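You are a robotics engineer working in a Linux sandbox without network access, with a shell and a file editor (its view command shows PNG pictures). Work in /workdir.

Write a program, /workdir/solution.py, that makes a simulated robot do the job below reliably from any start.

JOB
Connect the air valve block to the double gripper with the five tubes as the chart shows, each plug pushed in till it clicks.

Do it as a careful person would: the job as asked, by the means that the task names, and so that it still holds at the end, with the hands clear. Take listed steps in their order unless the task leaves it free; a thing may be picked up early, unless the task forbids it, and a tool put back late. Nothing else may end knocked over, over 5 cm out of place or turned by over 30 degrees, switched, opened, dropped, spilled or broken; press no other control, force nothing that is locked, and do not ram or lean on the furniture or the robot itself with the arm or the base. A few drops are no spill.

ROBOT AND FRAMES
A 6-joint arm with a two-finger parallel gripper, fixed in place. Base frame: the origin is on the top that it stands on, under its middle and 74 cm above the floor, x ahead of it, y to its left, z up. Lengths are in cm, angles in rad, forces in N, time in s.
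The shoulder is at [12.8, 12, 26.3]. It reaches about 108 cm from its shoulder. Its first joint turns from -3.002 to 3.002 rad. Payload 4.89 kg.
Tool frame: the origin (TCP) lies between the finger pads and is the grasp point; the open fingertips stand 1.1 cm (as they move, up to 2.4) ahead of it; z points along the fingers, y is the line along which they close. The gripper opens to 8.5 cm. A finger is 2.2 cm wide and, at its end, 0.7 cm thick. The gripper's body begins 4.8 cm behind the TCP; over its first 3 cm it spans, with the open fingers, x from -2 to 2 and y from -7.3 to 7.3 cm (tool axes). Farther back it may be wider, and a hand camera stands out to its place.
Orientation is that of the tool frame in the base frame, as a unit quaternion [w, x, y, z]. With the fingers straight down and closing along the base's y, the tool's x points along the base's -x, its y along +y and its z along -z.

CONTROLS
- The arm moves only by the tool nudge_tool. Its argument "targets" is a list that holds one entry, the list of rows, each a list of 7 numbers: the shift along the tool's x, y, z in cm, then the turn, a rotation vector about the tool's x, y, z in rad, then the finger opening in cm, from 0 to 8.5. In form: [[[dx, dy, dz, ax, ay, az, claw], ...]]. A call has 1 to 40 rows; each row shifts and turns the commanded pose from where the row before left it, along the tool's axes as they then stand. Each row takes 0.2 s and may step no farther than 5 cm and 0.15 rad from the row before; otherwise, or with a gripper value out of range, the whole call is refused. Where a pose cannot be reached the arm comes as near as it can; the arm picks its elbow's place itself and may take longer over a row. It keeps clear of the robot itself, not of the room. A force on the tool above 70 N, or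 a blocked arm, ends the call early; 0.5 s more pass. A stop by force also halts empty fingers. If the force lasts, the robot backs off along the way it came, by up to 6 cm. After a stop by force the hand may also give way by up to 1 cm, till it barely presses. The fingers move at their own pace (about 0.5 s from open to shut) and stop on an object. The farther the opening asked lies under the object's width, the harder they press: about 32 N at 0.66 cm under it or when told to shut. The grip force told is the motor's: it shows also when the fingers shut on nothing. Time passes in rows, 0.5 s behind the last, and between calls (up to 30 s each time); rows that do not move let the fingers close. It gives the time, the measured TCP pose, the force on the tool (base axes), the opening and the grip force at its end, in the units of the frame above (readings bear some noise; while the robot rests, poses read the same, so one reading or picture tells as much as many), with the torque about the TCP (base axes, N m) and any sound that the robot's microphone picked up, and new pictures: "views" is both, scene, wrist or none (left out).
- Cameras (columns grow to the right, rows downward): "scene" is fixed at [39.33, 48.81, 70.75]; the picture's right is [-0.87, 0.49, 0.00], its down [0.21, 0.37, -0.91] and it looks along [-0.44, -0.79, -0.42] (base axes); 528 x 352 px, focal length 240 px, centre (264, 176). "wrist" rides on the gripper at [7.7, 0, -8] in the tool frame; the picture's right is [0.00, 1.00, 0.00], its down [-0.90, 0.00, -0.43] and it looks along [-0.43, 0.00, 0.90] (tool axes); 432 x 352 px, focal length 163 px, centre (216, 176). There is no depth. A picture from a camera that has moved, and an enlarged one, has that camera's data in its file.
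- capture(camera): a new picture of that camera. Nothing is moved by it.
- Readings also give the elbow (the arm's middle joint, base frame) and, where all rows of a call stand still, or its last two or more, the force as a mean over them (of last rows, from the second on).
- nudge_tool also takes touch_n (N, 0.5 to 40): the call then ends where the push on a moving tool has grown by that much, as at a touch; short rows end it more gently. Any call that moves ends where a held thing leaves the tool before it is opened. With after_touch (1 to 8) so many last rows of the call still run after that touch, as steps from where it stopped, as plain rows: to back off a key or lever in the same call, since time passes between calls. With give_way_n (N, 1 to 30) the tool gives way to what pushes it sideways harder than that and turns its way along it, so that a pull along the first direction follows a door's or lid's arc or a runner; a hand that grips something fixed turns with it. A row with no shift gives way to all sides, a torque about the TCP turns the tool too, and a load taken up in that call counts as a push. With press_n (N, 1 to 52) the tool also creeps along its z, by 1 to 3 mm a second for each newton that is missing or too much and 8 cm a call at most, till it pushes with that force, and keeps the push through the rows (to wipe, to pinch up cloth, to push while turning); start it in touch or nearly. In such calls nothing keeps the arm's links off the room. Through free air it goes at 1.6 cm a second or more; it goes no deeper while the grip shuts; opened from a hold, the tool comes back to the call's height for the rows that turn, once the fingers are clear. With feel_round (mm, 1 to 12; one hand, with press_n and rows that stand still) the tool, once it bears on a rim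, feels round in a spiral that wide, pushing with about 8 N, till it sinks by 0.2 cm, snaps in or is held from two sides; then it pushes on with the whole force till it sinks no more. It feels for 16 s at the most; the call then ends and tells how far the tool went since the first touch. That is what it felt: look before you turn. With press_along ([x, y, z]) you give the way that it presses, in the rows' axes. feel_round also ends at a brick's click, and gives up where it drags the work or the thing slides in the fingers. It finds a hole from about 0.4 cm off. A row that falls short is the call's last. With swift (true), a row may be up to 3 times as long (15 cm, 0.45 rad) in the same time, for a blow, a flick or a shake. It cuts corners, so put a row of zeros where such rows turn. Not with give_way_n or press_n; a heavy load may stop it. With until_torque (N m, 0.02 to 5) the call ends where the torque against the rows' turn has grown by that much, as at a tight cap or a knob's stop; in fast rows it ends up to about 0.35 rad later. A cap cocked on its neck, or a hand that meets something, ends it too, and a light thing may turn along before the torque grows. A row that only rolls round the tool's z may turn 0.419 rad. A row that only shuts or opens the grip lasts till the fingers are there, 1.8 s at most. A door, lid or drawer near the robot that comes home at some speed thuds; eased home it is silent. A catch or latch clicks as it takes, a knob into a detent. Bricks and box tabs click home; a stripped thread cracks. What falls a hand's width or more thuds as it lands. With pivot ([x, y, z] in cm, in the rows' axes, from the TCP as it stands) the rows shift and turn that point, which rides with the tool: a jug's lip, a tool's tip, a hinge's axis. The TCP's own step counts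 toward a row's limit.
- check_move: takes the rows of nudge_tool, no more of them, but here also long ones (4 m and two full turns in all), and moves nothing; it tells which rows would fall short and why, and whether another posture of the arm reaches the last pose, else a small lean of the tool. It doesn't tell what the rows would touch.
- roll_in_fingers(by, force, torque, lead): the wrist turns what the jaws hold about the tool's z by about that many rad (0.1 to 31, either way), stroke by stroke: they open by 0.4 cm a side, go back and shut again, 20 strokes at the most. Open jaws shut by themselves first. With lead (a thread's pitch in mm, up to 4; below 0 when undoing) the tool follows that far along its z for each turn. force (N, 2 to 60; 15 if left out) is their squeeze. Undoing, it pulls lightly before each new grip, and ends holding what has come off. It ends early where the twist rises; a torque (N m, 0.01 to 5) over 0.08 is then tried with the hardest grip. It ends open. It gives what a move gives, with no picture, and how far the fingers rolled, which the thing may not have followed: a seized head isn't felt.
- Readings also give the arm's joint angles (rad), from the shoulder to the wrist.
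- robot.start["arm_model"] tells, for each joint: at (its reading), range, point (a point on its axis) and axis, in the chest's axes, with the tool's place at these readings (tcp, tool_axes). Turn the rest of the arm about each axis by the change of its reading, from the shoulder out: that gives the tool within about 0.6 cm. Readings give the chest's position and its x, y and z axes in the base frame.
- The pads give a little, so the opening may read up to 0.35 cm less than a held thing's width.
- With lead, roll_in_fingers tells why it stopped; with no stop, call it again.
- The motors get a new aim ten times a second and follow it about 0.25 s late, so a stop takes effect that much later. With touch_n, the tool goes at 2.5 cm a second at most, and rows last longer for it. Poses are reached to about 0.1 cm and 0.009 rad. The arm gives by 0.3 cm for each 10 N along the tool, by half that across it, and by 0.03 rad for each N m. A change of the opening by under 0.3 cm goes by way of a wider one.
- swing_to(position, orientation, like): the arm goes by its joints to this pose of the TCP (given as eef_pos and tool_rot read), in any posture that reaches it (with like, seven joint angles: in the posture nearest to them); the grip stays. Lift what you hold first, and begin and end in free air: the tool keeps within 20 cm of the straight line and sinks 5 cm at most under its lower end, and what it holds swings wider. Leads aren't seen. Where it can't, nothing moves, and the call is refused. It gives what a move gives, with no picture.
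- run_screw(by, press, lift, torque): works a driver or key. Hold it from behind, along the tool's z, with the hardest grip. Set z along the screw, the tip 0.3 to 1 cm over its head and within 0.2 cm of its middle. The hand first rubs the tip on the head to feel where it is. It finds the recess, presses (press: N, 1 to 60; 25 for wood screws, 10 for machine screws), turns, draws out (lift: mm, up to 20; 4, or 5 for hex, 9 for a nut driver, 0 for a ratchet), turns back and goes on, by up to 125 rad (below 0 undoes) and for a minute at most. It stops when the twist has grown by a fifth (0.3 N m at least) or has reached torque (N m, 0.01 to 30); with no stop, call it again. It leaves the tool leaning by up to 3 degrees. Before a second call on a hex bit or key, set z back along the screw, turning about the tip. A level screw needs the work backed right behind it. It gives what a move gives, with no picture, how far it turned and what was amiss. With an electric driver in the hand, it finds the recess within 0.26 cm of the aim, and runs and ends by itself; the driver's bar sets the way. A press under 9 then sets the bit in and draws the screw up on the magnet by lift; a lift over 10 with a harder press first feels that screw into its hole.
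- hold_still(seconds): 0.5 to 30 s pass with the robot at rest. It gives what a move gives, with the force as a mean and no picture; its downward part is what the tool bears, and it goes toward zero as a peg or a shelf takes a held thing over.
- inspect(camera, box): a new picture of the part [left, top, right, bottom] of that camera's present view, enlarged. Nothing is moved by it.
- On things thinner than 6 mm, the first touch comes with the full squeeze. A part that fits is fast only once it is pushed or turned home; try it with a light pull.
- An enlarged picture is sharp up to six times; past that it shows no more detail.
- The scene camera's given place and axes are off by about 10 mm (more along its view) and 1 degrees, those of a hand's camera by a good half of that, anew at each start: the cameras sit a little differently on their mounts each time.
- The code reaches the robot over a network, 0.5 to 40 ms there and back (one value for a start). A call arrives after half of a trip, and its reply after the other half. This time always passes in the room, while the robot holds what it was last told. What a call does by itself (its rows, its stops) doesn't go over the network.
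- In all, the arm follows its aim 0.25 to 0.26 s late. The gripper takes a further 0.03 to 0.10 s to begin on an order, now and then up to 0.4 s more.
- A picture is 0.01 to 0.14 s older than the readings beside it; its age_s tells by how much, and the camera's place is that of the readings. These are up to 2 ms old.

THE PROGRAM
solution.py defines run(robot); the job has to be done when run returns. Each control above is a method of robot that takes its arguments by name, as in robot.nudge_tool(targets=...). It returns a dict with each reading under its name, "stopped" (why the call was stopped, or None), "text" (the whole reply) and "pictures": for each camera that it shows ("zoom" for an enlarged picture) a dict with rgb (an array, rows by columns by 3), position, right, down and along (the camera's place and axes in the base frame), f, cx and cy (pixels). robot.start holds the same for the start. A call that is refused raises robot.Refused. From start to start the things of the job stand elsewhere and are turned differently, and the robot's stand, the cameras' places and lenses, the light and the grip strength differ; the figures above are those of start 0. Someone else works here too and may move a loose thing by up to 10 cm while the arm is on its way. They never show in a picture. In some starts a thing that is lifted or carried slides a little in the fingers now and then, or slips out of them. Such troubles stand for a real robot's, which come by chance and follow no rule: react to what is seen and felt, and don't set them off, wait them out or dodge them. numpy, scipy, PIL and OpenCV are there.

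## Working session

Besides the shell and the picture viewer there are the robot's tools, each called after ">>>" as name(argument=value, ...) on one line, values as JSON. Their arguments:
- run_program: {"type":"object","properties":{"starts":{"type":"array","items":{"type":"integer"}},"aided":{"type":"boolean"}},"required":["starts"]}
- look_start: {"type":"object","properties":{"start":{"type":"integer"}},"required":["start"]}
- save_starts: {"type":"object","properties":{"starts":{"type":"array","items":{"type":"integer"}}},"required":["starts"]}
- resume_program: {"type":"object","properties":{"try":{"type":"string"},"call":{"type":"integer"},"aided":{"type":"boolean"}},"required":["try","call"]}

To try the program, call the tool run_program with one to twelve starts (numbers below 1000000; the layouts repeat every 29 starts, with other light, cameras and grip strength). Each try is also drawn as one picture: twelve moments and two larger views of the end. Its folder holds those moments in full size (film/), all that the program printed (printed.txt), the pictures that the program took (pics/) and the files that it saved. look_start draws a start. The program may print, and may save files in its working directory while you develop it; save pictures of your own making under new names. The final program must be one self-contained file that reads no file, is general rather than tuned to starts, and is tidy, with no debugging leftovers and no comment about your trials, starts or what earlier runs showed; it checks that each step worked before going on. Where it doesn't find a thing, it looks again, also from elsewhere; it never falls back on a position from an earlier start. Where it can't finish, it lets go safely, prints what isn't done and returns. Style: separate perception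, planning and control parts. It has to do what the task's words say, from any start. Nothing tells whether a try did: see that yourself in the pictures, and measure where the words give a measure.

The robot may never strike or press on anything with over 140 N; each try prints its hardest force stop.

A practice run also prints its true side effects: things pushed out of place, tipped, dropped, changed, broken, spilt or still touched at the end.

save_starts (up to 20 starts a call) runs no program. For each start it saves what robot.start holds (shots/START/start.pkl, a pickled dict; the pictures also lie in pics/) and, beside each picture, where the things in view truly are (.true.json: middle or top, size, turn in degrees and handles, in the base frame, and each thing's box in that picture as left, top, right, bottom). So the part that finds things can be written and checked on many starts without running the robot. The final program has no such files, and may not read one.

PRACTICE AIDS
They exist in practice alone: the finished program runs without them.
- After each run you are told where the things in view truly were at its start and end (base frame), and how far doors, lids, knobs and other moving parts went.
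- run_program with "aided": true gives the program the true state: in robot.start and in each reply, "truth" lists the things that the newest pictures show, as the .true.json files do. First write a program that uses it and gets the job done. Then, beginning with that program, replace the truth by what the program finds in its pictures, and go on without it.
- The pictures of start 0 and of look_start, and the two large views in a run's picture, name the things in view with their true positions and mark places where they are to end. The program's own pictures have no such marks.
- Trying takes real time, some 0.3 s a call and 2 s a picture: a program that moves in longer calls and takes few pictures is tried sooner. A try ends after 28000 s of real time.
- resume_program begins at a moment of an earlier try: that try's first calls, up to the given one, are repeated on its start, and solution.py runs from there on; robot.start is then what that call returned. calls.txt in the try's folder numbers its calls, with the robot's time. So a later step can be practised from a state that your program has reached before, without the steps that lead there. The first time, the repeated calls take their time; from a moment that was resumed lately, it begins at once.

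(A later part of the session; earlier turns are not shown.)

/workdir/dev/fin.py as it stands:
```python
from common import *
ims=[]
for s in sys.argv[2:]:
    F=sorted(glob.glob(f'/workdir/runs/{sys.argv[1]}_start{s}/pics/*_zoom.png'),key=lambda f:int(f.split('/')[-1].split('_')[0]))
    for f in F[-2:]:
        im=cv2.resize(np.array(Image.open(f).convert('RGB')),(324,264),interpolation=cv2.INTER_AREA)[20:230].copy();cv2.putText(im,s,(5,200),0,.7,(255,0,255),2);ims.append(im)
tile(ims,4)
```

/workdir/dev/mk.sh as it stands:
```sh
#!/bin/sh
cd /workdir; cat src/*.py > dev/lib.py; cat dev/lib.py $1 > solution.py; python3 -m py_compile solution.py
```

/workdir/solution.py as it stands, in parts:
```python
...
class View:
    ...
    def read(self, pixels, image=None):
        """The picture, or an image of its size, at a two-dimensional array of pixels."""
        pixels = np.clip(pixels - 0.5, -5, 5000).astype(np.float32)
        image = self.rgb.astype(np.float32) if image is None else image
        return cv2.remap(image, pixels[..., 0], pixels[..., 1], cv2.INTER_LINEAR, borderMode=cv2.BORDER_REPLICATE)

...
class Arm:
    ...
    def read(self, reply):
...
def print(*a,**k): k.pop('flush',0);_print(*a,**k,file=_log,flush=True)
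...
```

>>> run_program(starts=[203,206,209,212,217,220,225,254,213,222,228,230])

```text
start 203: the program ran to its end; ended at 962 s after 486 calls; force stops 0; side effects: none; picture: runs/030_start203/film.png
truly, at the start (base frame, cm): blue air tube middle [49.4, -44.3, 0.3]; blue tube plug middle [49.0, -75.1, 0.7], turned -1.0 degrees; red air tube middle [44.2, -39.7, 0.3]; red tube plug middle [45.3, -70.5, 0.7], turned 3.0 degrees; green air tube middle [34.9, -49.5, 0.3]; green tube plug middle [28.5, -79.3, 0.7], turned -7.0 degrees; yellow air tube middle [35.9, -37.9, 0.3]; yellow tube plug middle [31.2, -67.9, 0.7], turned 152.0 degrees; yellow tube plug middle [35.4, -7.6, 0.7], turned 0.0 degrees; black air tube middle [32.2, -46.4, 0.4]; black tube plug middle [34.0, -76.8, 0.7], turned -171.0 degrees; air line chart middle [-5.0, -61.8, 13.3], turned 85.0 degrees
truly, at the end (base frame, cm): blue air tube middle [43.4, -48.5, 1.9]; blue tube plug middle [30.3, -67.4, 4.8], turned 94.0 degrees; blue tube plug middle [30.3, -33.2, 4.8], turned 84.0 degrees; red air tube middle [43.0, -45.0, 2.0]; red tube plug middle [30.3, -63.2, 4.8], turned -97.0 degrees; red tube plug middle [30.3, -37.4, 4.8], turned -86.0 degrees; green air tube middle [41.8, -40.8, 1.7]; green tube plug middle [30.3, -59.0, 4.8], turned 89.0 degrees; green tube plug middle [30.3, -20.6, 4.8], turned -66.0 degrees; yellow air tube middle [43.6, -42.1, 1.9]; yellow tube plug middle [30.3, -54.8, 4.8], turned -90.0 degrees; yellow tube plug middle [30.3, -29.0, 4.8], turned -90.0 degrees; black air tube middle [42.6, -40.7, 2.1]; black tube plug middle [30.3, -50.6, 4.8], turned 92.0 degrees; black tube plug middle [30.3, -24.8, 4.8], turned 88.0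 degrees
END seated 10 steps 14 calls 486 pics 72 clock 961.8 real 937

start 206: the program ran to its end; ended at 980 s after 479 calls; force stops 0; side effects: none; picture: runs/030_start206/film.png
truly, at the start (base frame, cm): blue air tube middle [43.2, -40.4, 0.3]; blue tube plug middle [43.8, -71.2, 0.7], turned 1.0 degrees; blue tube plug middle [42.5, -9.7, 0.7], turned -179.0 degrees; red air tube middle [40.4, -33.3, 0.3]; red tube plug middle [40.8, -64.0, 0.7], turned 1.0 degrees; red tube plug middle [40.0, -2.6, 0.7], turned -180.0 degrees; green air tube middle [35.5, -43.9, 0.3]; green tube plug middle [33.9, -74.6, 0.7], turned -1.0 degrees; green tube plug middle [37.1, -13.2, 0.7], turned -3.0 degrees; yellow air tube middle [29.5, -21.6, 0.3]; yellow tube plug middle [32.1, -52.3, 0.7], turned 5.0 degrees; yellow tube plug middle [26.7, 9.0, 0.7], turned -175.0 degrees; black air tube middle [25.4, -36.7, 0.3]; black tube plug middle [26.6, -67.4, 0.7], turned 4.0 degrees; black tube plug middle [24.2, -5.9, 0.7], turned 2.0 degrees
truly, at the end (base frame, cm): blue air tube middle [37.3, -41.9, 2.2]; blue tube plug middle [25.1, -28.2, 4.8], turned 93.0 degrees; red air tube middle [36.8, -39.0, 2.1]; red tube plug middle [25.1, -32.4, 4.8], turned 90.0 degrees; green air tube middle [37.9, -35.0, 1.9]; green tube plug middle [25.1, -54.0, 4.8], turned 98.0 degrees; green tube plug middle [25.1, -15.6, 4.8], turned -85.0 degrees; yellow air tube middle [37.9, -32.4, 1.8]; yellow tube plug middle [25.2, -49.8, 4.8], turned -91.0 degrees; yellow tube plug middle [25.1, -24.0, 4.8], turned 79.0 degrees; black air tube middle [32.3, -34.5, 1.9]; black tube plug middle [25.1, -45.6, 4.8], turned 72.0 degrees; black tube plug middle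 [25.1, -19.8, 4.8], turned 90.0 degrees
END seated 10 steps 13 calls 479 pics 68 clock 979.7 real 934

start 209: the program ran to its end; ended at 1066 s after 527 calls; force stops 0; side effects: none; picture: runs/030_start209/film.png
truly, at the start (base frame, cm): blue air tube middle [38.7, -58.4, 0.3]; blue tube plug middle [38.0, -89.2, 0.7], turned -1.0 degrees; blue tube plug middle [39.5, -27.7, 0.7], turned 178.0 degrees; red air tube middle [44.6, -46.4, 0.3]; red tube plug middle [45.3, -77.1, 0.7], turned 3.0 degrees; red tube plug middle [43.7, -15.6, 0.7], turned -180.0 degrees; green air tube middle [30.6, -59.8, 0.3]; green tube plug middle [31.6, -90.5, 0.7], turned 177.0 degrees; green tube plug middle [31.9, -29.2, 0.7], turned -9.0 degrees; yellow air tube middle [43.6, -43.0, 0.5]; yellow tube plug middle [40.2, -72.6, 0.7], turned -178.0 degrees; yellow tube plug middle [48.3, -13.8, 0.7], turned 12.0 degrees; black air tube middle [32.8, -52.3, 0.3]; black tube plug middle [29.4, -82.7, 0.7], turned -6.0 degrees; black tube plug middle [34.8, -21.8, 0.7], turned 176.0 degrees
truly, at the end (base frame, cm): blue air tube middle [43.1, -53.7, 1.7]; blue tube plug middle [30.3, -38.2, 4.8], turned -88.0 degrees; red air tube middle [43.2, -51.5, 1.9]; red tube plug middle [30.3, -42.4, 4.8], turned 88.0 degrees; green air tube middle [41.7, -48.0, 2.0]; green tube plug middle [30.3, -64.0, 4.8], turned 92.0 degrees; green tube plug middle [30.3, -25.6, 4.8], turned -87.0 degrees; yellow air tube middle [44.8, -45.1, 2.0]; yellow tube plug middle [30.3, -59.8, 4.8], turned 92.0 degrees; yellow tube plug middle [30.3, -34.0, 4.8], turned 83.0 degrees; black air tube middle [43.1, -41.4, 2.1]; black tube plug middle [30.4, -55.6, 4.8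], turned 88.0 degrees; black tube plug middle [30.3, -29.8, 4.8], turned -90.0 degrees
END seated 10 steps 15 calls 527 pics 76 clock 1065.5 real 1023

start 212: the program ran to its end; ended at 1116 s after 608 calls; force stops 0; side effects: none; picture: runs/030_start212/film.png
truly, at the start (base frame, cm): blue air tube middle [47.8, -50.1, 0.4]; blue tube plug middle [47.4, -80.8, 0.7], turned -2.0 degrees; blue tube plug middle [44.1, -19.8, 0.7], turned -167.0 degrees; red air tube middle [45.4, -45.3, 0.3]; red tube plug middle [45.8, -75.8, 0.7], turned 178.0 degrees; red tube plug middle [47.2, -14.7, 0.7], turned -1.0 degrees; green air tube middle [44.0, -38.0, 0.3]; green tube plug middle [42.3, -68.7, 0.7], turned 177.0 degrees; green tube plug middle [45.8, -7.3, 0.7], turned -6.0 degrees; yellow air tube middle [31.2, -39.1, 0.3]; yellow tube plug middle [31.6, -69.8, 0.7], turned 1.0 degrees; yellow tube plug middle [30.6, -8.3, 0.7], turned -179.0 degrees; black air tube middle [36.5, -48.3, 0.3]; black tube plug middle [37.9, -79.0, 0.7], turned 4.0 degrees; black tube plug middle [35.2, -17.5, 0.7], turned 3.0 degrees
truly, at the end (base frame, cm): blue air tube middle [43.4, -48.2, 2.0]; blue tube plug middle [30.2, -67.4, 4.8], turned 92.0 degrees; blue tube plug middle [30.2, -33.2, 4.8], turned 86.0 degrees; red air tube middle [44.5, -47.4, 1.9]; red tube plug middle [30.2, -63.2, 4.8], turned -90.0 degrees; red tube plug middle [30.2, -37.4, 4.8], turned 78.0 degrees; green air tube middle [42.8, -39.3, 2.0]; green tube plug middle [30.2, -59.0, 4.8], turned 99.0 degrees; green tube plug middle [30.2, -20.6, 4.8], turned 86.0 degrees; yellow air tube middle [42.7, -41.0, 1.9]; yellow tube plug middle [30.2, -54.8, 4.8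], turned -92.0 degrees; yellow tube plug middle [30.2, -29.0, 4.8], turned 87.0 degrees; black air tube middle [42.5, -42.7, 2.0]; black tube plug middle [30.3, -50.6, 4.8], turned 91.0 degrees; black tube plug middle [30.2, -24.8, 4.8], turned 87.0 degrees
END seated 10 steps 16 calls 608 pics 80 clock 1116.2 real 986

start 217: the program ran to its end; ended at 1036 s after 534 calls; force stops 0; side effects: none; picture: runs/030_start217/film.png
truly, at the start (base frame, cm): blue air tube middle [43.5, -45.5, 0.3]; blue tube plug middle [47.3, -15.0, 0.7], turned 173.0 degrees; red air tube middle [47.9, -25.7, 0.3]; red tube plug middle [45.1, -56.2, 0.7], turned 4.0 degrees; red tube plug middle [49.0, 5.1, 0.7], turned 176.0 degrees; green air tube middle [45.0, -39.3, 0.4]; green tube plug middle [48.7, -69.8, 0.7], turned 8.0 degrees; green tube plug middle [40.7, -8.8, 0.7], turned -173.0 degrees; yellow air tube middle [34.8, -28.6, 0.3]; yellow tube plug middle [37.3, -59.2, 0.7], turned 5.0 degrees; yellow tube plug middle [32.0, 2.0, 0.7], turned -175.0 degrees; black air tube middle [31.1, -42.2, 0.3]; black tube plug middle [32.4, -11.4, 0.7], turned -2.0 degrees
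truly, at the end (base frame, cm): blue air tube middle [42.4, -36.7, 2.0]; blue tube plug middle [30.3, -23.2, 4.8], turned 80.0 degrees; red air tube middle [43.1, -35.3, 2.0]; red tube plug middle [30.3, -27.4, 4.8], turned -85.0 degrees; green air tube middle [42.7, -30.7, 1.5]; green tube plug middle [30.3, -49.0, 4.8], turned 93.0 degrees; green tube plug middle [30.4, -10.6, 4.8], turned 81.0 degrees; yellow air tube middle [42.1, -28.5, 1.9]; yellow tube plug middle [30.3, -44.8, 4.8], turned 94.0 degrees; yellow tube plug middle [30.3, -19.0, 4.8], turned 93.0 degrees; black air tube middle [42.6, -29.0, 1.9]; black tube plug middle [30.3, -40.6, 4.8], turned -92.0 degrees; black tube plug middle [30.3, -14.8, 4.8], turned 88.0 degrees
END seated 10 steps 15 calls 534 pics 76 clock 1035.6 real 1023

start 220: the program ran to its end; ended at 1342 s after 645 calls; force stops 0; side effects: none; picture: runs/030_start220/film.png
truly, at the start (base frame, cm): blue air tube middle [48.7, -35.3, 0.3]; blue tube plug middle [48.9, -4.5, 0.7], turned 179.0 degrees; red air tube middle [44.9, -39.1, 0.3]; red tube plug middle [44.4, -8.3, 0.7], turned 1.0 degrees; green air tube middle [34.1, -53.4, 0.3]; green tube plug middle [31.3, -83.9, 0.7], turned -3.0 degrees; yellow air tube middle [37.0, -34.7, 0.5]; yellow tube plug middle [39.7, -7.4, 0.7], turned -150.0 degrees; black air tube middle [39.2, -47.5, 0.3]; black tube plug middle [42.5, -78.0, 0.7], turned 6.0 degrees; air line chart middle [3.4, -67.2, 13.3], turned 84.0 degrees
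truly, at the end (base frame, cm): blue air tube middle [43.9, -49.7, 1.9]; blue tube plug middle [30.3, -33.2, 4.8], turned 88.0 degrees; red air tube middle [43.7, -47.0, 1.9]; red tube plug middle [30.3, -37.4, 4.8], turned 86.0 degrees; green air tube middle [39.0, -42.2, 1.8]; green tube plug middle [30.3, -59.0, 4.8], turned -91.0 degrees; green tube plug middle [30.3, -20.6, 4.8], turned 89.0 degrees; yellow air tube middle [44.4, -41.4, 1.9]; yellow tube plug middle [30.3, -54.8, 4.8], turned 91.0 degrees; yellow tube plug middle [30.3, -29.0, 4.8], turned 33.0 degrees; black air tube middle [39.1, -42.1, 2.2]; black tube plug middle [30.3, -50.6, 4.8], turned -92.0 degrees; black tube plug middle [30.3, -24.8, 4.8], turned 89.0 degrees
END seated 10 steps 19 calls 645 pics 91 clock 1341.7 real 1298

start 225: the program ran to its end; ended at 1210 s after 570 calls; force stops 0; side effects: none; picture: runs/030_start225/film.png
truly, at the start (base frame, cm): blue air tube middle [43.0, -41.6, 0.3]; blue tube plug middle [43.7, -72.4, 0.7], turned 1.0 degrees; blue tube plug middle [42.3, -10.9, 0.7], turned -179.0 degrees; red air tube middle [29.0, -29.4, 0.4]; red tube plug middle [31.8, -58.5, 0.7], turned 167.0 degrees; red tube plug middle [29.7, 0.5, 0.7], turned 1.0 degrees; green air tube middle [37.2, -48.8, 0.3]; green tube plug middle [37.4, -79.5, 0.7], turned 2.0 degrees; green tube plug middle [37.1, -18.0, 0.7], turned 0.0 degrees; yellow air tube middle [32.3, -39.9, 0.3]; yellow tube plug middle [34.0, -70.6, 0.7], turned 3.0 degrees; yellow tube plug middle [30.6, -9.2, 0.7], turned 4.0 degrees; black air tube middle [27.4, -50.0, 0.3]; black tube plug middle [27.3, -80.7, 0.7], turned -2.0 degrees; black tube plug middle [25.4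, -19.3, 0.7], turned 179.0 degrees; air line chart middle [-1.6, -62.8, 13.3], turned 88.0 degrees
truly, at the end (base frame, cm): blue air tube middle [38.5, -48.3, 2.1]; blue tube plug middle [25.3, -67.4, 4.8], turned -103.0 degrees; blue tube plug middle [25.3, -33.2, 4.8], turned 66.0 degrees; red air tube middle [35.2, -46.5, 2.0]; red tube plug middle [25.3, -63.2, 4.8], turned -90.0 degrees; red tube plug middle [25.3, -37.4, 4.8], turned 91.0 degrees; green air tube middle [36.2, -43.2, 1.8]; green tube plug middle [25.4, -59.0, 4.8], turned 95.0 degrees; green tube plug middle [25.3, -20.6, 4.8], turned -86.0 degrees; yellow air tube middle [34.0, -34.8, 2.4]; yellow tube plug middle [25.3, -54.8, 4.8], turned 99.0 degrees; yellow tube plug middle [25.4, -29.0, 4.9], turned -91.0 degrees; black air tube middle [37.3, -35.0, 1.8]; black tube plug middle [25.3, -50.6, 4.8], turned -90.0 degrees; black tube plug middle [25.3, -24.8, 4.8], turned 88.0 degrees
END seated 10 steps 17 calls 570 pics 83 clock 1210.1 real 1142

start 254: the program ran to its end; ended at 1212 s after 549 calls; force stops 0; side effects: none; picture: runs/030_start254/film.png
truly, at the start (base frame, cm): blue air tube middle [43.0, -41.6, 0.3]; blue tube plug middle [43.7, -72.4, 0.7], turned 1.0 degrees; blue tube plug middle [42.3, -10.9, 0.7], turned -179.0 degrees; red air tube middle [29.0, -29.4, 0.4]; red tube plug middle [31.8, -58.5, 0.7], turned 167.0 degrees; red tube plug middle [29.7, 0.5, 0.7], turned 1.0 degrees; green air tube middle [37.2, -48.8, 0.3]; green tube plug middle [37.4, -79.5, 0.7], turned 2.0 degrees; green tube plug middle [37.1, -18.0, 0.7], turned 0.0 degrees; yellow air tube middle [32.3, -39.9, 0.3]; yellow tube plug middle [34.0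, -70.6, 0.7], turned 3.0 degrees; yellow tube plug middle [30.6, -9.2, 0.7], turned 4.0 degrees; black air tube middle [27.4, -50.0, 0.3]; black tube plug middle [27.3, -80.7, 0.7], turned -2.0 degrees; black tube plug middle [25.4, -19.3, 0.7], turned 179.0 degrees; air line chart middle [-1.6, -62.8, 13.3], turned 88.0 degrees
truly, at the end (base frame, cm): blue air tube middle [37.6, -47.0, 2.2]; blue tube plug middle [25.3, -67.4, 4.8], turned -99.0 degrees; blue tube plug middle [25.3, -33.2, 4.8], turned 86.0 degrees; red air tube middle [33.9, -46.6, 2.0]; red tube plug middle [25.3, -63.2, 4.8], turned 90.0 degrees; red tube plug middle [25.3, -37.4, 4.8], turned -91.0 degrees; green air tube middle [36.6, -42.5, 2.0]; green tube plug middle [25.3, -59.0, 4.8], turned 98.0 degrees; green tube plug middle [25.3, -20.6, 4.8], turned -87.0 degrees; yellow air tube middle [38.5, -38.1, 1.8]; yellow tube plug middle [25.3, -54.8, 4.8], turned 100.0 degrees; yellow tube plug middle [25.3, -29.0, 4.8], turned 89.0 degrees; black air tube middle [33.7, -38.7, 2.5]; black tube plug middle [25.3, -50.6, 4.8], turned -88.0 degrees; black tube plug middle [25.3, -24.8, 4.8], turned 90.0 degrees
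END seated 10 steps 19 calls 549 pics 92 clock 1211.5 real 1163

start 213: the program ran to its end; ended at 879 s after 405 calls; force stops 0; side effects: none; picture: runs/030_start213/film.png
truly, at the start (base frame, cm): blue air tube middle [48.5, -52.9, 0.4]; blue tube plug middle [46.8, -22.3, 0.7], turned 15.0 degrees; red air tube middle [45.2, -43.4, 0.4]; red tube plug middle [42.7, -73.8, 0.7], turned 165.0 degrees; red tube plug middle [48.1, -13.0, 0.7], turned 4.0 degrees; green air tube middle [43.0, -51.1, 0.3]; green tube plug middle [43.8, -81.8, 0.7], turned 179.0 degrees; green tube plug middle [42.5, -20.3, 0.7], turned 1.0 degrees; yellow air tube middle [39.1, -41.5, 0.3]; yellow tube plug middle [38.5, -72.2, 0.7], turned -1.0 degrees; black air tube middle [31.9, -46.1, 0.3]; black tube plug middle [34.2, -76.8, 0.7], turned 6.0 degrees; black tube plug middle [29.6, -15.4, 0.7], turned 4.0 degrees; air line chart middle [-0.9, -66.7, 13.3], turned 79.0 degrees
truly, at the end (base frame, cm): blue air tube middle [41.4, -50.4, 2.4]; blue tube plug middle [30.3, -38.1, 4.8], turned -92.0 degrees; red air tube middle [42.2, -49.5, 2.2]; red tube plug middle [30.3, -42.4, 4.8], turned 85.0 degrees; green air tube middle [42.8, -46.2, 1.8]; green tube plug middle [30.3, -64.0, 4.8], turned -101.0 degrees; green tube plug middle [30.4, -25.6, 4.8], turned -90.0 degrees; yellow air tube middle [44.4, -46.0, 1.8]; yellow tube plug middle [30.3, -59.8, 4.8], turned -91.0 degrees; yellow tube plug middle [30.3, -34.0, 4.8], turned 82.0 degrees; black air tube middle [41.9, -42.0, 1.8]; black tube plug middle [30.3, -55.6, 4.8], turned -90.0 degrees; black tube plug middle [30.3, -29.8, 4.8], turned 88.0 degrees
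END seated 10 steps 12 calls 405 pics 64 clock 879.2 real 864

start 222: the program ran to its end; ended at 919 s after 450 calls; force stops 0; side effects: none; picture: runs/030_start222/film.png
truly, at the start (base frame, cm): blue air tube middle [46.1, -43.1, 0.4]; blue tube plug middle [46.0, -73.6, 0.7], turned 179.0 degrees; blue tube plug middle [45.7, -13.1, 0.7], turned -17.0 degrees; red air tube middle [46.8, -32.8, 0.3]; red tube plug middle [44.4, -63.2, 0.7], turned 4.0 degrees; red tube plug middle [49.3, -2.4, 0.7], turned 175.0 degrees; green air tube middle [40.2, -43.8, 0.3]; green tube plug middle [39.4, -74.4, 0.7], turned 2.0 degrees; green tube plug middle [40.6, -13.1, 0.7], turned 178.0 degrees; yellow air tube middle [36.2, -30.3, 0.3]; yellow tube plug middle [36.9, 0.3, 0.7], turned -177.0 degrees; black air tube middle [35.3, -45.5, 0.3]; black tube plug middle [35.0, -76.3, 0.7], turned 1.0 degrees; black tube plug middle [35.7, -14.8, 0.7], turned -1.0 degrees
truly, at the end (base frame, cm): blue air tube middle [42.6, -42.3, 2.0]; blue tube plug middle [30.3, -62.4, 4.8], turned 101.0 degrees; blue tube plug middle [30.3, -28.2, 4.8], turned 77.0 degrees; red air tube middle [43.2, -40.7, 1.8]; red tube plug middle [30.3, -58.2, 4.8], turned 111.0 degrees; red tube plug middle [30.3, -32.4, 4.8], turned 24.0 degrees; green air tube middle [42.2, -36.2, 1.6]; green tube plug middle [30.3, -54.0, 4.8], turned 91.0 degrees; green tube plug middle [30.3, -15.6, 4.8], turned -86.0 degrees; yellow air tube middle [42.1, -33.7, 1.9]; yellow tube plug middle [30.3, -49.8, 4.8], turned 99.0 degrees; yellow tube plug middle [30.3, -24.0, 4.8], turned 88.0 degrees; black air tube middle [42.8, -35.4, 1.8]; black tube plug middle [30.3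, -45.6, 4.8], turned 104.0 degrees; black tube plug middle [30.3, -19.8, 4.8], turned -82.0 degrees
END seated 10 steps 14 calls 450 pics 72 clock 918.8 real 954

start 228: the program ran to its end; ended at 840 s after 429 calls; force stops 0; side effects: none; picture: runs/030_start228/film.png
truly, at the start (base frame, cm): blue air tube middle [47.9, -53.6, 0.3]; blue tube plug middle [48.6, -84.3, 0.7], turned 2.0 degrees; blue tube plug middle [46.8, -23.0, 0.7], turned 177.0 degrees; red air tube middle [46.6, -47.3, 0.4]; red tube plug middle [44.8, -77.3, 0.7], turned -4.0 degrees; red tube plug middle [49.4, -17.3, 0.7], turned -173.0 degrees; green air tube middle [41.8, -40.3, 0.3]; green tube plug middle [41.5, -71.0, 0.7], turned 1.0 degrees; green tube plug middle [42.0, -9.5, 0.7], turned 0.0 degrees; yellow air tube middle [32.8, -34.4, 0.5]; yellow tube plug middle [37.3, -64.8, 0.7], turned 8.0 degrees; yellow tube plug middle [27.9, -4.2, 0.7], turned -169.0 degrees; black air tube middle [32.2, -44.0, 0.3]; black tube plug middle [34.7, -74.7, 0.7], turned 3.0 degrees; black tube plug middle [31.6, -13.4, 0.7], turned 166.0 degrees
truly, at the end (base frame, cm): blue air tube middle [43.7, -54.5, 1.9]; blue tube plug middle [30.2, -38.2, 4.8], turned 94.0 degrees; red air tube middle [45.0, -55.0, 1.8]; red tube plug middle [30.2, -42.4, 4.8], turned 84.0 degrees; green air tube middle [42.5, -43.2, 2.0]; green tube plug middle [30.2, -64.0, 4.8], turned -87.0 degrees; green tube plug middle [30.2, -25.6, 4.8], turned -82.0 degrees; yellow air tube middle [42.8, -41.9, 1.9]; yellow tube plug middle [30.2, -59.8, 4.8], turned -90.0 degrees; yellow tube plug middle [30.2, -34.0, 4.8], turned -91.0 degrees; black air tube middle [35.6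, -44.3, 1.9]; black tube plug middle [30.2, -55.6, 4.8], turned -91.0 degrees; black tube plug middle [30.2, -29.8, 4.8], turned 90.0 degrees
END seated 10 steps 11 calls 429 pics 60 clock 840.1 real 742

start 230: the program ran to its end; ended at 757 s after 392 calls; force stops 0; side effects: none; picture: runs/030_start230/film.png
truly, at the start (base frame, cm): blue air tube middle [46.1, -51.8, 0.4]; blue tube plug middle [44.5, -82.3, 0.7], turned -178.0 degrees; blue tube plug middle [46.4, -21.3, 0.7], turned -1.0 degrees; red air tube middle [41.1, -36.5, 0.3]; red tube plug middle [42.9, -67.0, 0.7], turned -178.0 degrees; red tube plug middle [41.2, -5.8, 0.7], turned 3.0 degrees; green air tube middle [35.0, -53.5, 0.3]; green tube plug middle [30.0, -83.8, 0.7], turned -9.0 degrees; green tube plug middle [39.7, -23.1, 0.7], turned 171.0 degrees; yellow air tube middle [33.7, -34.6, 0.3]; yellow tube plug middle [37.7, -64.8, 0.7], turned -174.0 degrees; yellow tube plug middle [31.6, -4.1, 0.7], turned 5.0 degrees; black air tube middle [43.2, -42.7, 0.3]; black tube plug middle [48.8, -72.6, 0.7], turned 21.0 degrees; black tube plug middle [36.9, -13.0, 0.7], turned -155.0 degrees
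truly, at the end (base frame, cm): blue air tube middle [43.7, -50.6, 1.8]; blue tube plug middle [30.2, -67.4, 4.8], turned 90.0 degrees; blue tube plug middle [30.2, -33.2, 4.8], turned 85.0 degrees; red air tube middle [42.9, -47.1, 1.7]; red tube plug middle [30.2, -63.2, 4.8], turned 97.0 degrees; red tube plug middle [30.2, -37.4, 4.8], turned 21.0 degrees; green air tube middle [42.9, -40.2, 2.0]; green tube plug middle [30.2, -59.0, 4.8], turned 92.0 degrees; green tube plug middle [30.2, -20.6, 4.8], turned 88.0 degrees; yellow air tube middle [42.6, -38.6, 1.9]; yellow tube plug middle [30.2, -54.8, 4.8], turned 92.0 degrees; yellow tube plug middle [30.2, -29.0, 4.8], turned 87.0 degrees; black air tube middle [44.2, -41.1, 2.0]; black tube plug middle [30.2, -50.6, 4.8], turned -93.0 degrees; black tube plug middle [30.2, -24.8, 4.8], turned 45.0 degrees
END seated 10 steps 10 calls 392 pics 56 clock 756.7 real 700
```

```bash
cd /workdir; python3 dev/brief.py 030_start220 030_start225 030_start254 030_start212; for s in 203 206 209 212 217 220 225 254 213 222 228 230; do echo $s $(grep -c "Trying again" runs/030_start$s/trace.txt runs/030_start$s/*/trace.txt 2>/dev/null) ; done; python3 dev/fin.py 030 203 206 209 212 217 220 225 254 213 222 228 230
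```

```text
##### 030_start220
1 [32] green1 @[ 4.06 20.84] 1.57 move G(1 0.25 -0.2 0.33 2.6) to[10, 23]
2 [53] black1 @[ 6.14 26.69] 1.57 move to[6, 30]
3 [84] black0 @[ 12.69 -30.02] -1.40 connect
4 [116] green0 @[ 2.37 -35.62] -1.75 connect G(-1 0.25 -0.1 0.42 2.6)
5 [156] yellow0 @[ 0.98 -18.76] -1.57 drag at[11, 8] to[15, 26]
6 [177] yellow0 @[2.13 1.73] -1.92 move G(-1 -0.25 -0.2 0.33 1.7) to[8, -28]
7 [201] green1 @[10.11 22.48] 0.52 move to[10, 30]
8 [222] yellow0 @[ 8.12 -27.19] -1.57 connect { [238] row 10: touch} {(-0.25 3N) [239] row 3: it sank and bears again, or is held } feel to[11, -26] !the plug has not clicked into port 4 of the valve 
9 [258] blue0 @[ 18.93 -21.59] -1.57 move to[18, -28]
10 [283] red0 @[ 15.76 -24.96] -1.57 connect
11 [321] yellow0 @[ 11. -27.04] -1.57 connect { [342] row 11: touch} {(-0.25 0N) [343] row 3: it sank and bears again, or is held } feel to[8, -26] !the plug has not clicked into port 4 of the valve 
12 [363] yellow0 @[ 8.22 -27.39] -2.09 move to[12, -27]
13 [386] yellow0 @[ 12.19 -27.94] -2.09 connect
14 [423] blue0 @[ 18.73 -28.63] -1.57 connect
15 [459] blue1 @[19.43 28.38] 1.57 connect
16 [496] red1 @[15.36 32.89] 1.75 connect
17 [530] yellow1 @[11.5 29.97] 1.92 connect G(1 0.62 -0.2 0.33 1.7)
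18 [570] black1 @[ 6.39 30.86] 1.40 connect G(1 0.62 -0.2 0.33 2.6)
19 [608] green1 @[ 9.61 29.87] 1.22 connect G(1 0.62 -0.1 0.42 2.6) check  
##### 030_start225
1 [32] blue0 @[ 19.22 -27.98] -1.57 move to[16, -28]
2 [58] red0 @[ 7.33 -14.23] -1.75 move G(-1 -0.50 -0.1 0.42 1.7) to[6, -31]
3 [85] yellow0 @[ 9.41 -26.2 ] -1.57 connect
4 [123] yellow1 @[ 6.04 36.86] 1.40 move to[8, 38] { [141] row 16: touch}
5 [153] black1 @[ 1.33 23.97] 1.75 drag at[3, 15] to[12, 29] to[12, 29] { [159] row 6: touch}
6 [179] black0 @[ 3.26 -19.75] -1.75 connect G(-1 0.25 -0.3 0.26 2.0)
7 [216] green1 @[12.08 25.51] 1.75 connect G(1 0.62 -0.1 0.42 2.0)
8 [252] red1 @[ 6.04 29.43] 1.57 connect G(1 0.62 -0.1 0.42 2.6)
9 [288] blue0 @[ 16.05 -28.78] -1.57 connect
10 [322] blue1 @[17.93 29.28] 1.57 connect
11 [357] green0 @[ 12.88 -30.02] -1.57 connect
12 [391] red0 @[ 10.2 -28.87] -2.09 connect
13 [422] black1 @[ 5.14 35.97] 2.44 connect
14 [453] yellow1 @[ 8.22 39.88] 1.57 connect G(1 0.62 0.2 0.33 2.6) { [473] row 9: touch} feel to[4, 38] { [489] row 12: touch} !the plug has not clicked into port 3 of the grippe
15 [497] yellow1 @[ 3.61 35.17] 0.52 move G(1 0.00 -0.4 0.20 1.5 STEM) !not shut on the yellow plug.
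16 [517] yellow1 @[ 2.47 34.68] 0.70 move G(1 -0.50 -0.1 0.42 2.6) to[14, 36] { [532] row 16: touch}
17 [540] yellow1 @[13.27 34.38] 0.87 connect G(1 0.62 -0.1 0.42 2.6) { [555] row 10: touch} {(-0.11 2N) [556] row 3: it sank and bears again, or is held } feel check  
##### 030_start254
1 [32] red0 @[ 7.19 -14.22] -1.75 move G(-1 -0.50 -0.1 0.42 1.7) to[6, -31]
2 [56] yellow0 @[ 9.42 -26.15] -1.57 connect
3 [87] blue0 @[ 19.13 -27.83] -1.57 connect
4 [123] yellow1 @[ 5.95 36.61] 1.40 move to[8, 38] { [138] row 16: touch}
5 [146] black1 @[ 1.24 23.88] 1.75 drag at[3, 15] to[12, 29] to[12, 29] { [152] row 6: touch} !met something.
6 [159] green1 @[12.59 25.46] 1.57 move to[15, 28]
7 [183] black1 @[ 1.34 23.88] 1.75 drag at[3, 17] to[13, 18] to[13, 18] { [187] row 6: touch} !met something.
8 [195] green1 @[15.07 27. ] 1.57 connect G(1 0.62 -0.1 0.42 2.6)
9 [226] black1 @[ 1.24 23.88] 1.75 drag at[3, 16] to[12, 28] to[12, 28] { [232] row 6: touch} !met something.
10 [243] red1 @[ 4.17 29.91] 1.57 connect G(1 0.62 -0.3 0.26 2.6) { [263] row 9: touch} {(0.08 2N) [264] row 3: it sank and bears again, or is held f} feel
11 [283] black0 @[ 2.78 -36.34] -1.57 connect G(-1 0.25 -0.1 0.42 2.6)
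12 [318] blue1 @[17.94 29.33] 1.57 connect
13 [355] green0 @[ 12.69 -30.36] -1.57 connect
14 [389] red0 @[ 7.93 -29.22] -1.40 connect
15 [422] yellow1 @[ 8.33 39.24] 1.57 connect G(1 0.62 0.2 0.33 2.6)
16 [456] black1 @[ 4.46 24.37] 1.57 drag at[4, 21] to[11, 32] to[11, 32] { [467] row 14: touch}
17 [475] black1 @[15.22 33.39] 0.35 connect to[13, 33]
18 [497] black1 @[14.57 32.75] 0.35 move to[14, 34]
19 [520] black1 @[14.62 34.28] 0.70 connect G(1 0.62 -0.2 0.33 2.6) check  
##### 030_start212
1 [48] yellow0 @[ 2.08 -25.36] -1.57 move G(-1 -0.50 -0.1 0.42 1.7) to[6, -28]
2 [76] black1 @[ 5.65 26. ] 1.57 move to[10, 28]
3 [103] blue1 @[14.67 23.72] 1.75 connect G(-1 0.38 -0.2 0.33 2.6) to[13, 28]
4 [129] green0 @[ 12.78 -24.32] -1.57 connect
5 [171] yellow0 @[ 5.35 -27.05] -1.57 connect G(-1 0.25 -0.1 0.42 2.6)
6 [210] black1 @[ 9.42 27.29] 1.57 connect G(1 0.62 0.1 0.42 2.6)
7 [253] blue0 @[ 18.34 -30.62] -1.57 connect G(-1 0.25 0.0 0.55 1.7) { [261] row 6: touch} !met something.
8 [270] red0 @[ 16.15 -31.56] -1.57 connect G(-1 0.25 0.0 0.55 1.7) { [278] row 6: touch} !met something.
9 [290] blue0 @[ 18.73 -30.76] -1.57 connect G(-1 0.45 0.0 0.55 2.0)
10 [331] red0 @[ 15.95 -31.56] -1.57 connect G(-1 0.25 -0.1 0.42 2.6)
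11 [369] red1 @[17.54 27.83] 1.57 connect G(1 0.62 0.0 0.55 2.0)
12 [414] blue1 @[13.38 27.54] 1.92 connect G(1 0.62 0.0 0.55 2.0)
13 [452] black0 @[ 8.42 -31.95] -1.57 connect
14 [498] green1 @[16.25 36.06] 1.40 connect G(1 0.62 -0.1 0.42 2.6)
15 [539] yellow1 @[ 1.58 34.37] 1.40 move G(1 0.25 -0.1 0.42 2.6) to[5, 38]
16 [567] yellow1 @[ 5.05 39.18] 1.57 connect check  
203 runs/030_start203/trace.txt:0
206 runs/030_start206/trace.txt:0
209 runs/030_start209/trace.txt:0
212 runs/030_start212/trace.txt:2
217 runs/030_start217/trace.txt:1
220 runs/030_start220/trace.txt:2
225 runs/030_start225/trace.txt:2
254 runs/030_start254/trace.txt:3
213 runs/030_start213/trace.txt:0
222 runs/030_start222/trace.txt:0
228 runs/030_start228/trace.txt:0
230 runs/030_start230/trace.txt:0
```

View /workdir/dev/o.png

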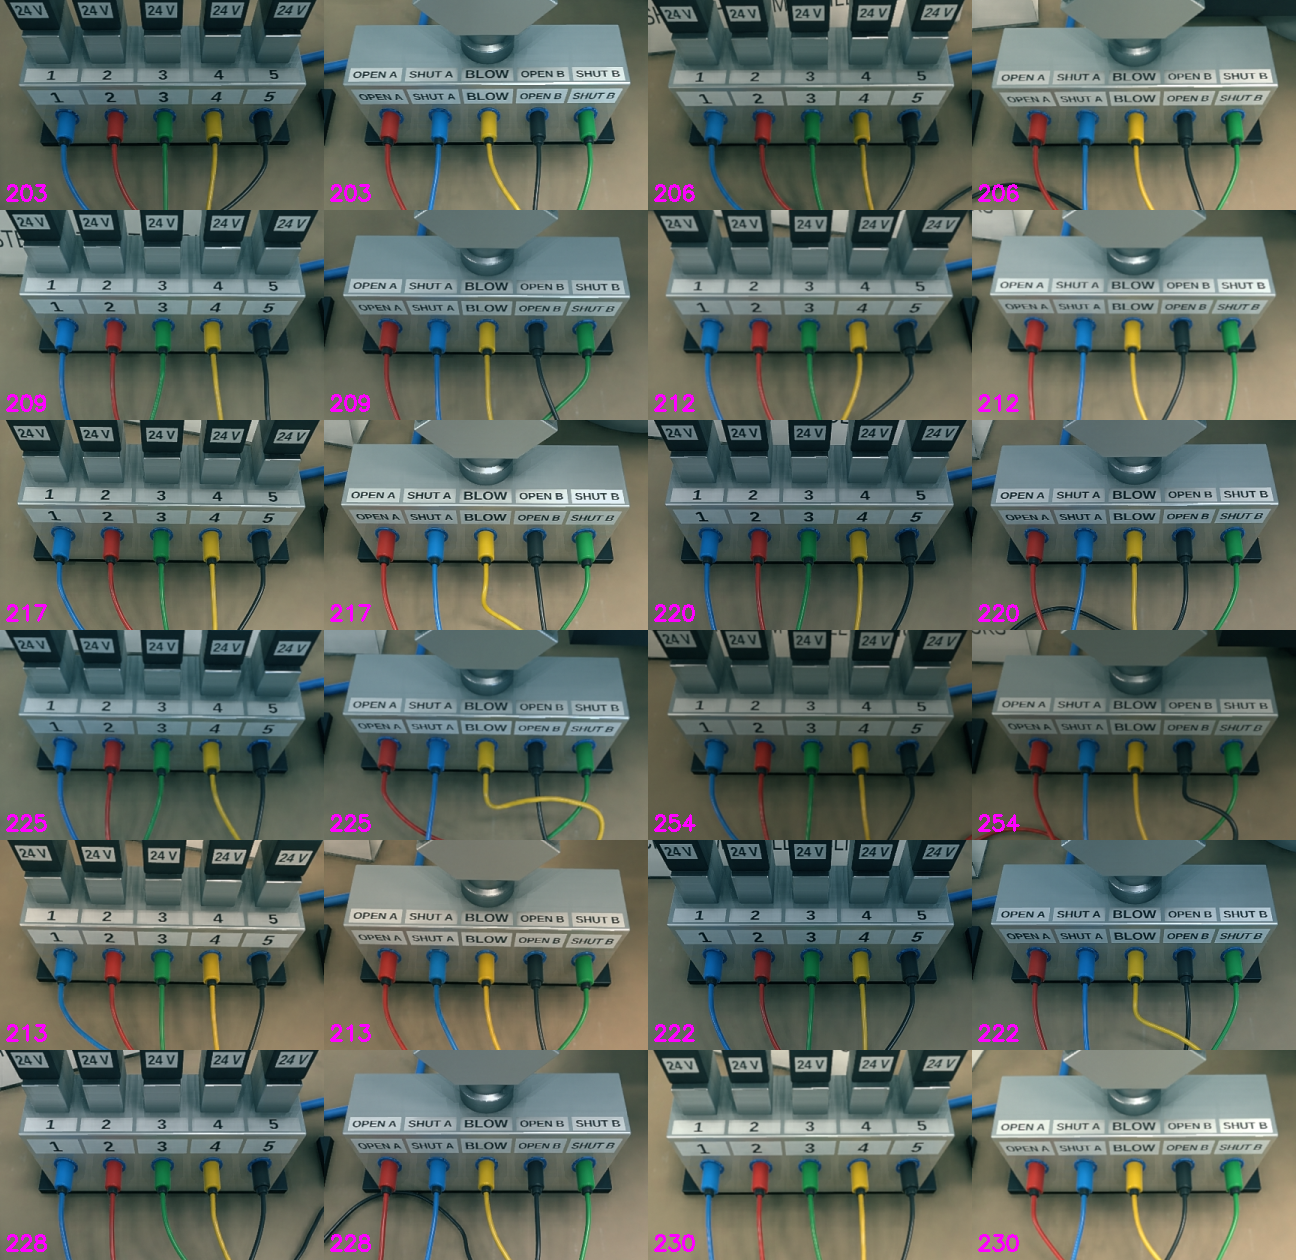

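```bash
cd /workdir; awk '/== step 8 /,/== step 9 /' runs/030_start220/trace.txt | cut -c1-420; awk '/== step 11 /,/== step 12 /' runs/030_start220/trace.txt | cut -c1-420;  awk '/== step 14 /,/== step 15 /' runs/030_start225/trace.txt | cut -c1-420; awk '/== step 17 /,/== step 19 /' runs/030_start225/trace.txt | cut -c1-420; cat dev/steps.py
```

```text
== step 8 [222 508s] yellow0 @[  8.12 -27.19] -1.57 connect | unseen []
   grasp yellow0 @[  8.1  -27.13] -1.63 G(-1 0.25 0.0 0.55 2.6) [  8.15 -26.38   2.74  -1.63  -0.25   0.  ]
[230 525s] close_on  -> None w 1.35 F [-0.14  0.2   0.23]
     [238] stopped in row 10: the force on the tool changed by as much as was asked; the commanded po
(-0.25 3N)     [239] stopped in row 3: it sank and bears again, or is held from two sides; the commanded pose i
[239 555s] feel_for_hole  -> None w 1.35 F [ 7.82 -0.2   2.07]
(-0.62 8N)(-0.63 9N)(-0.67 14N)(-0.71 18N)(-0.84 22N)(-0.92 27N)[245 562s] push_home  -> False w 1.35 F [33.64 -3.39 -5.93]
(2.98 1N)[246 564s] laying_pose  -> [ 11.   -26.25   2.74  -1.57  -0.25   0.  ] 
Trying again: the plug has not clicked into port 4 of the valve block.
== step 9 [258 599s] blue0 @[ 18.93 -21.59] -1.57 move | unseen []
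== step 11 [321 722s] yellow0 @[ 11.   -27.04] -1.57 connect | unseen []
   grasp yellow0 @[ 11.   -27.14] -1.56 G(-1 0.25 0.0 0.55 2.6) [ 10.99 -26.39   2.74  -1.56  -0.25   0.  ]
[335 748s] close_on  -> None w 1.31 F [-0.2  -0.17 -0.02]
     [342] stopped in row 11: the force on the tool changed by as much as was asked; the commanded po
(-0.25 0N)     [343] stopped in row 3: it sank and bears again, or is held from two sides; the commanded pose i
[343 777s] feel_for_hole  -> None w 1.31 F [7.33 0.85 1.63]
(-0.84 7N)(-0.84 6N)(-0.89 13N)(-0.91 19N)(-0.91 24N)[348 782s] push_home  -> False w 1.31 F [32.82 -2.26 -4.2 ]
(3.07 0N)[349 785s] laying_pose  -> [  8.   -26.25   2.74  -1.57  -0.25   0.  ] 
Trying again: the plug has not clicked into port 4 of the valve block.
== step 12 [363 822s] yellow0 @[  8.22 -27.39] -2.09 move | unseen []
== step 14 [453 931s] yellow1 @[ 8.22 39.88] 1.57 connect | unseen []
   grasp yellow1 @[ 8.17 39.76] 1.68 G(1 0.62 0.2 0.33 2.6) [ 7.87 38.36  2.9  -1.46  0.62  0.2 ]
[463 953s] close_on  -> None w 1.36 F [-0.56 -1.    2.32]
     [473] stopped in row 9: the force on the tool changed by as much as was asked; the commanded pos
(-0.05 1N)[474 996s] feel_for_hole  -> None w 1.32 F [7.66 0.28 1.05]
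(-0.59 8N)(-0.64 11N)(-1.13 5N)(-1.46 4N)(-1.72 5N)(-1.71 14N)(-1.71 20N)(-1.70 27N)[482 1005s] push_home  -> False w 1.32 F [33.66  4.95 -3.07]
(2.75 -0N)[483 1008s] laying_pose  -> [ 4.5  37.64  2.95 -1.57  0.62  0.  ] 
     [489] stopped in row 12: the force on the tool changed by as much as was asked; the commanded po
Trying again: the plug has not clicked into port 3 of the gripper.
== step 15 [497 1048s] yellow1 @[ 3.61 35.17] 0.52 move | unseen []
== step 17 [540 1144s] yellow1 @[13.27 34.38] 0.87 connect | unseen []
   grasp yellow1 @[13.24 34.41] 0.84 G(1 0.62 -0.1 0.42 2.6) [12.5  33.26  2.85 -2.31  0.62 -0.1 ]
[547 1163s] close_on  -> None w 1.36 F [-0.26  0.28  0.39]
     [555] stopped in row 10: the force on the tool changed by as much as was asked; the commanded po
(-0.11 2N)     [556] stopped in row 3: it sank and bears again, or is held from two sides; the commanded pose i
[556 1192s] feel_for_hole  -> None w 1.33 F [6.84 0.25 0.78]
(-1.05 7N)(-1.06 7N)(-1.14 14N)(-1.29 16N)     [560]  heard: snap
(-1.60 14N)(-1.62 -2N)(-1.62 -6N)(-1.61 -9N)[564 1202s] stands_pull  -> True w 1.33 F [-3.3  1.2  0.5]
[564 1202s] push_home  -> True w 1.33 F [-3.3  1.2  0.5]
[570 1210s] empty_ports  ->  
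All five tubes are connected.
from common import *
run=sys.argv[1];ns=[int(a) for a in sys.argv[2:]] or range(1,len(glob.glob(f'/workdir/runs/{run}/**/s[0-9]*.pkl',recursive=True))+1)
ims=[]
for n in ns:
    D=pickle.load(open(glob.glob(f'/workdir/runs/{run}/**/s%02d.pkl'%n,recursive=True)[0],'rb'));E=D['ends']
    B=[Block(*E[i]['block']) for i in (0,1)];B.sort(key=lambda b:b.origin@B[0].along if 0 else b.origin@heading(E[0]['block'][1]+np.pi/2));work=frame_between(*B);im=ortho([View(p,D['mount']) for p in D['pics']],work,7 if len(ns)>4 else 13)
    cv2.putText(im,str(n),(5,20),0,.7,(255,0,255),2);ims.append(im)
tile(ims,2 if len(ns)>4 else 1)
```

```bash
cd /workdir; sh dev/mk.sh; cp solution.py dev/final_031.py; wc solution.py; awk 'length>130' solution.py; python3 -m pyflakes solution.py 2>&1 | head; grep -n "print(\|open(\|truth\|pickle" solution.py; python3 - <<'E'
import ast,re,collections
src=open('/workdir/solution.py').read();t=ast.parse(src)
names=collections.Counter(re.findall(r'[A-Za-z_]\w*',src))
for n in ast.walk(t):
    if isinstance(n,(ast.FunctionDef,ast.ClassDef)) and names[n.name]<2: print('unused',n.name)
    if isinstance(n,ast.Name) and isinstance(n.ctx,ast.Store) and names[n.id]<2: print('once',n.id,n.lineno)
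    if isinstance(n,ast.FunctionDef):
        body=' '.join(ast.unparse(b) for b in n.body);w=collections.Counter(re.findall(r'[A-Za-z_]\w*',body))
        for a in n.args.args:
            if a.arg not in w and a.arg!='self': print('arg',n.name,a.arg)
        for m in ast.walk(n):
            if isinstance(m,ast.Name) and isinstance(m.ctx,ast.Store) and m.id!='_' and w[m.id]<2: print('local',n.name,m.id)
E
```

```text
 1623 10374 86112 solution.py
python3.13: No module named pyflakes
351:    def footprint(self):
1016:                ahead, aside = ((other.plug.footprint() - plug.centre) @ np.array([plug.axis, plug.across]).T).T
1605:                print(f"Trying again: {failure}.")
1616:        print(f"No tube is connected: {failure}.")
1621:        print(f"Not done: the {end.colour} tube is not connected to {end.name}.")
1623:        print("All five tubes are connected.")
```

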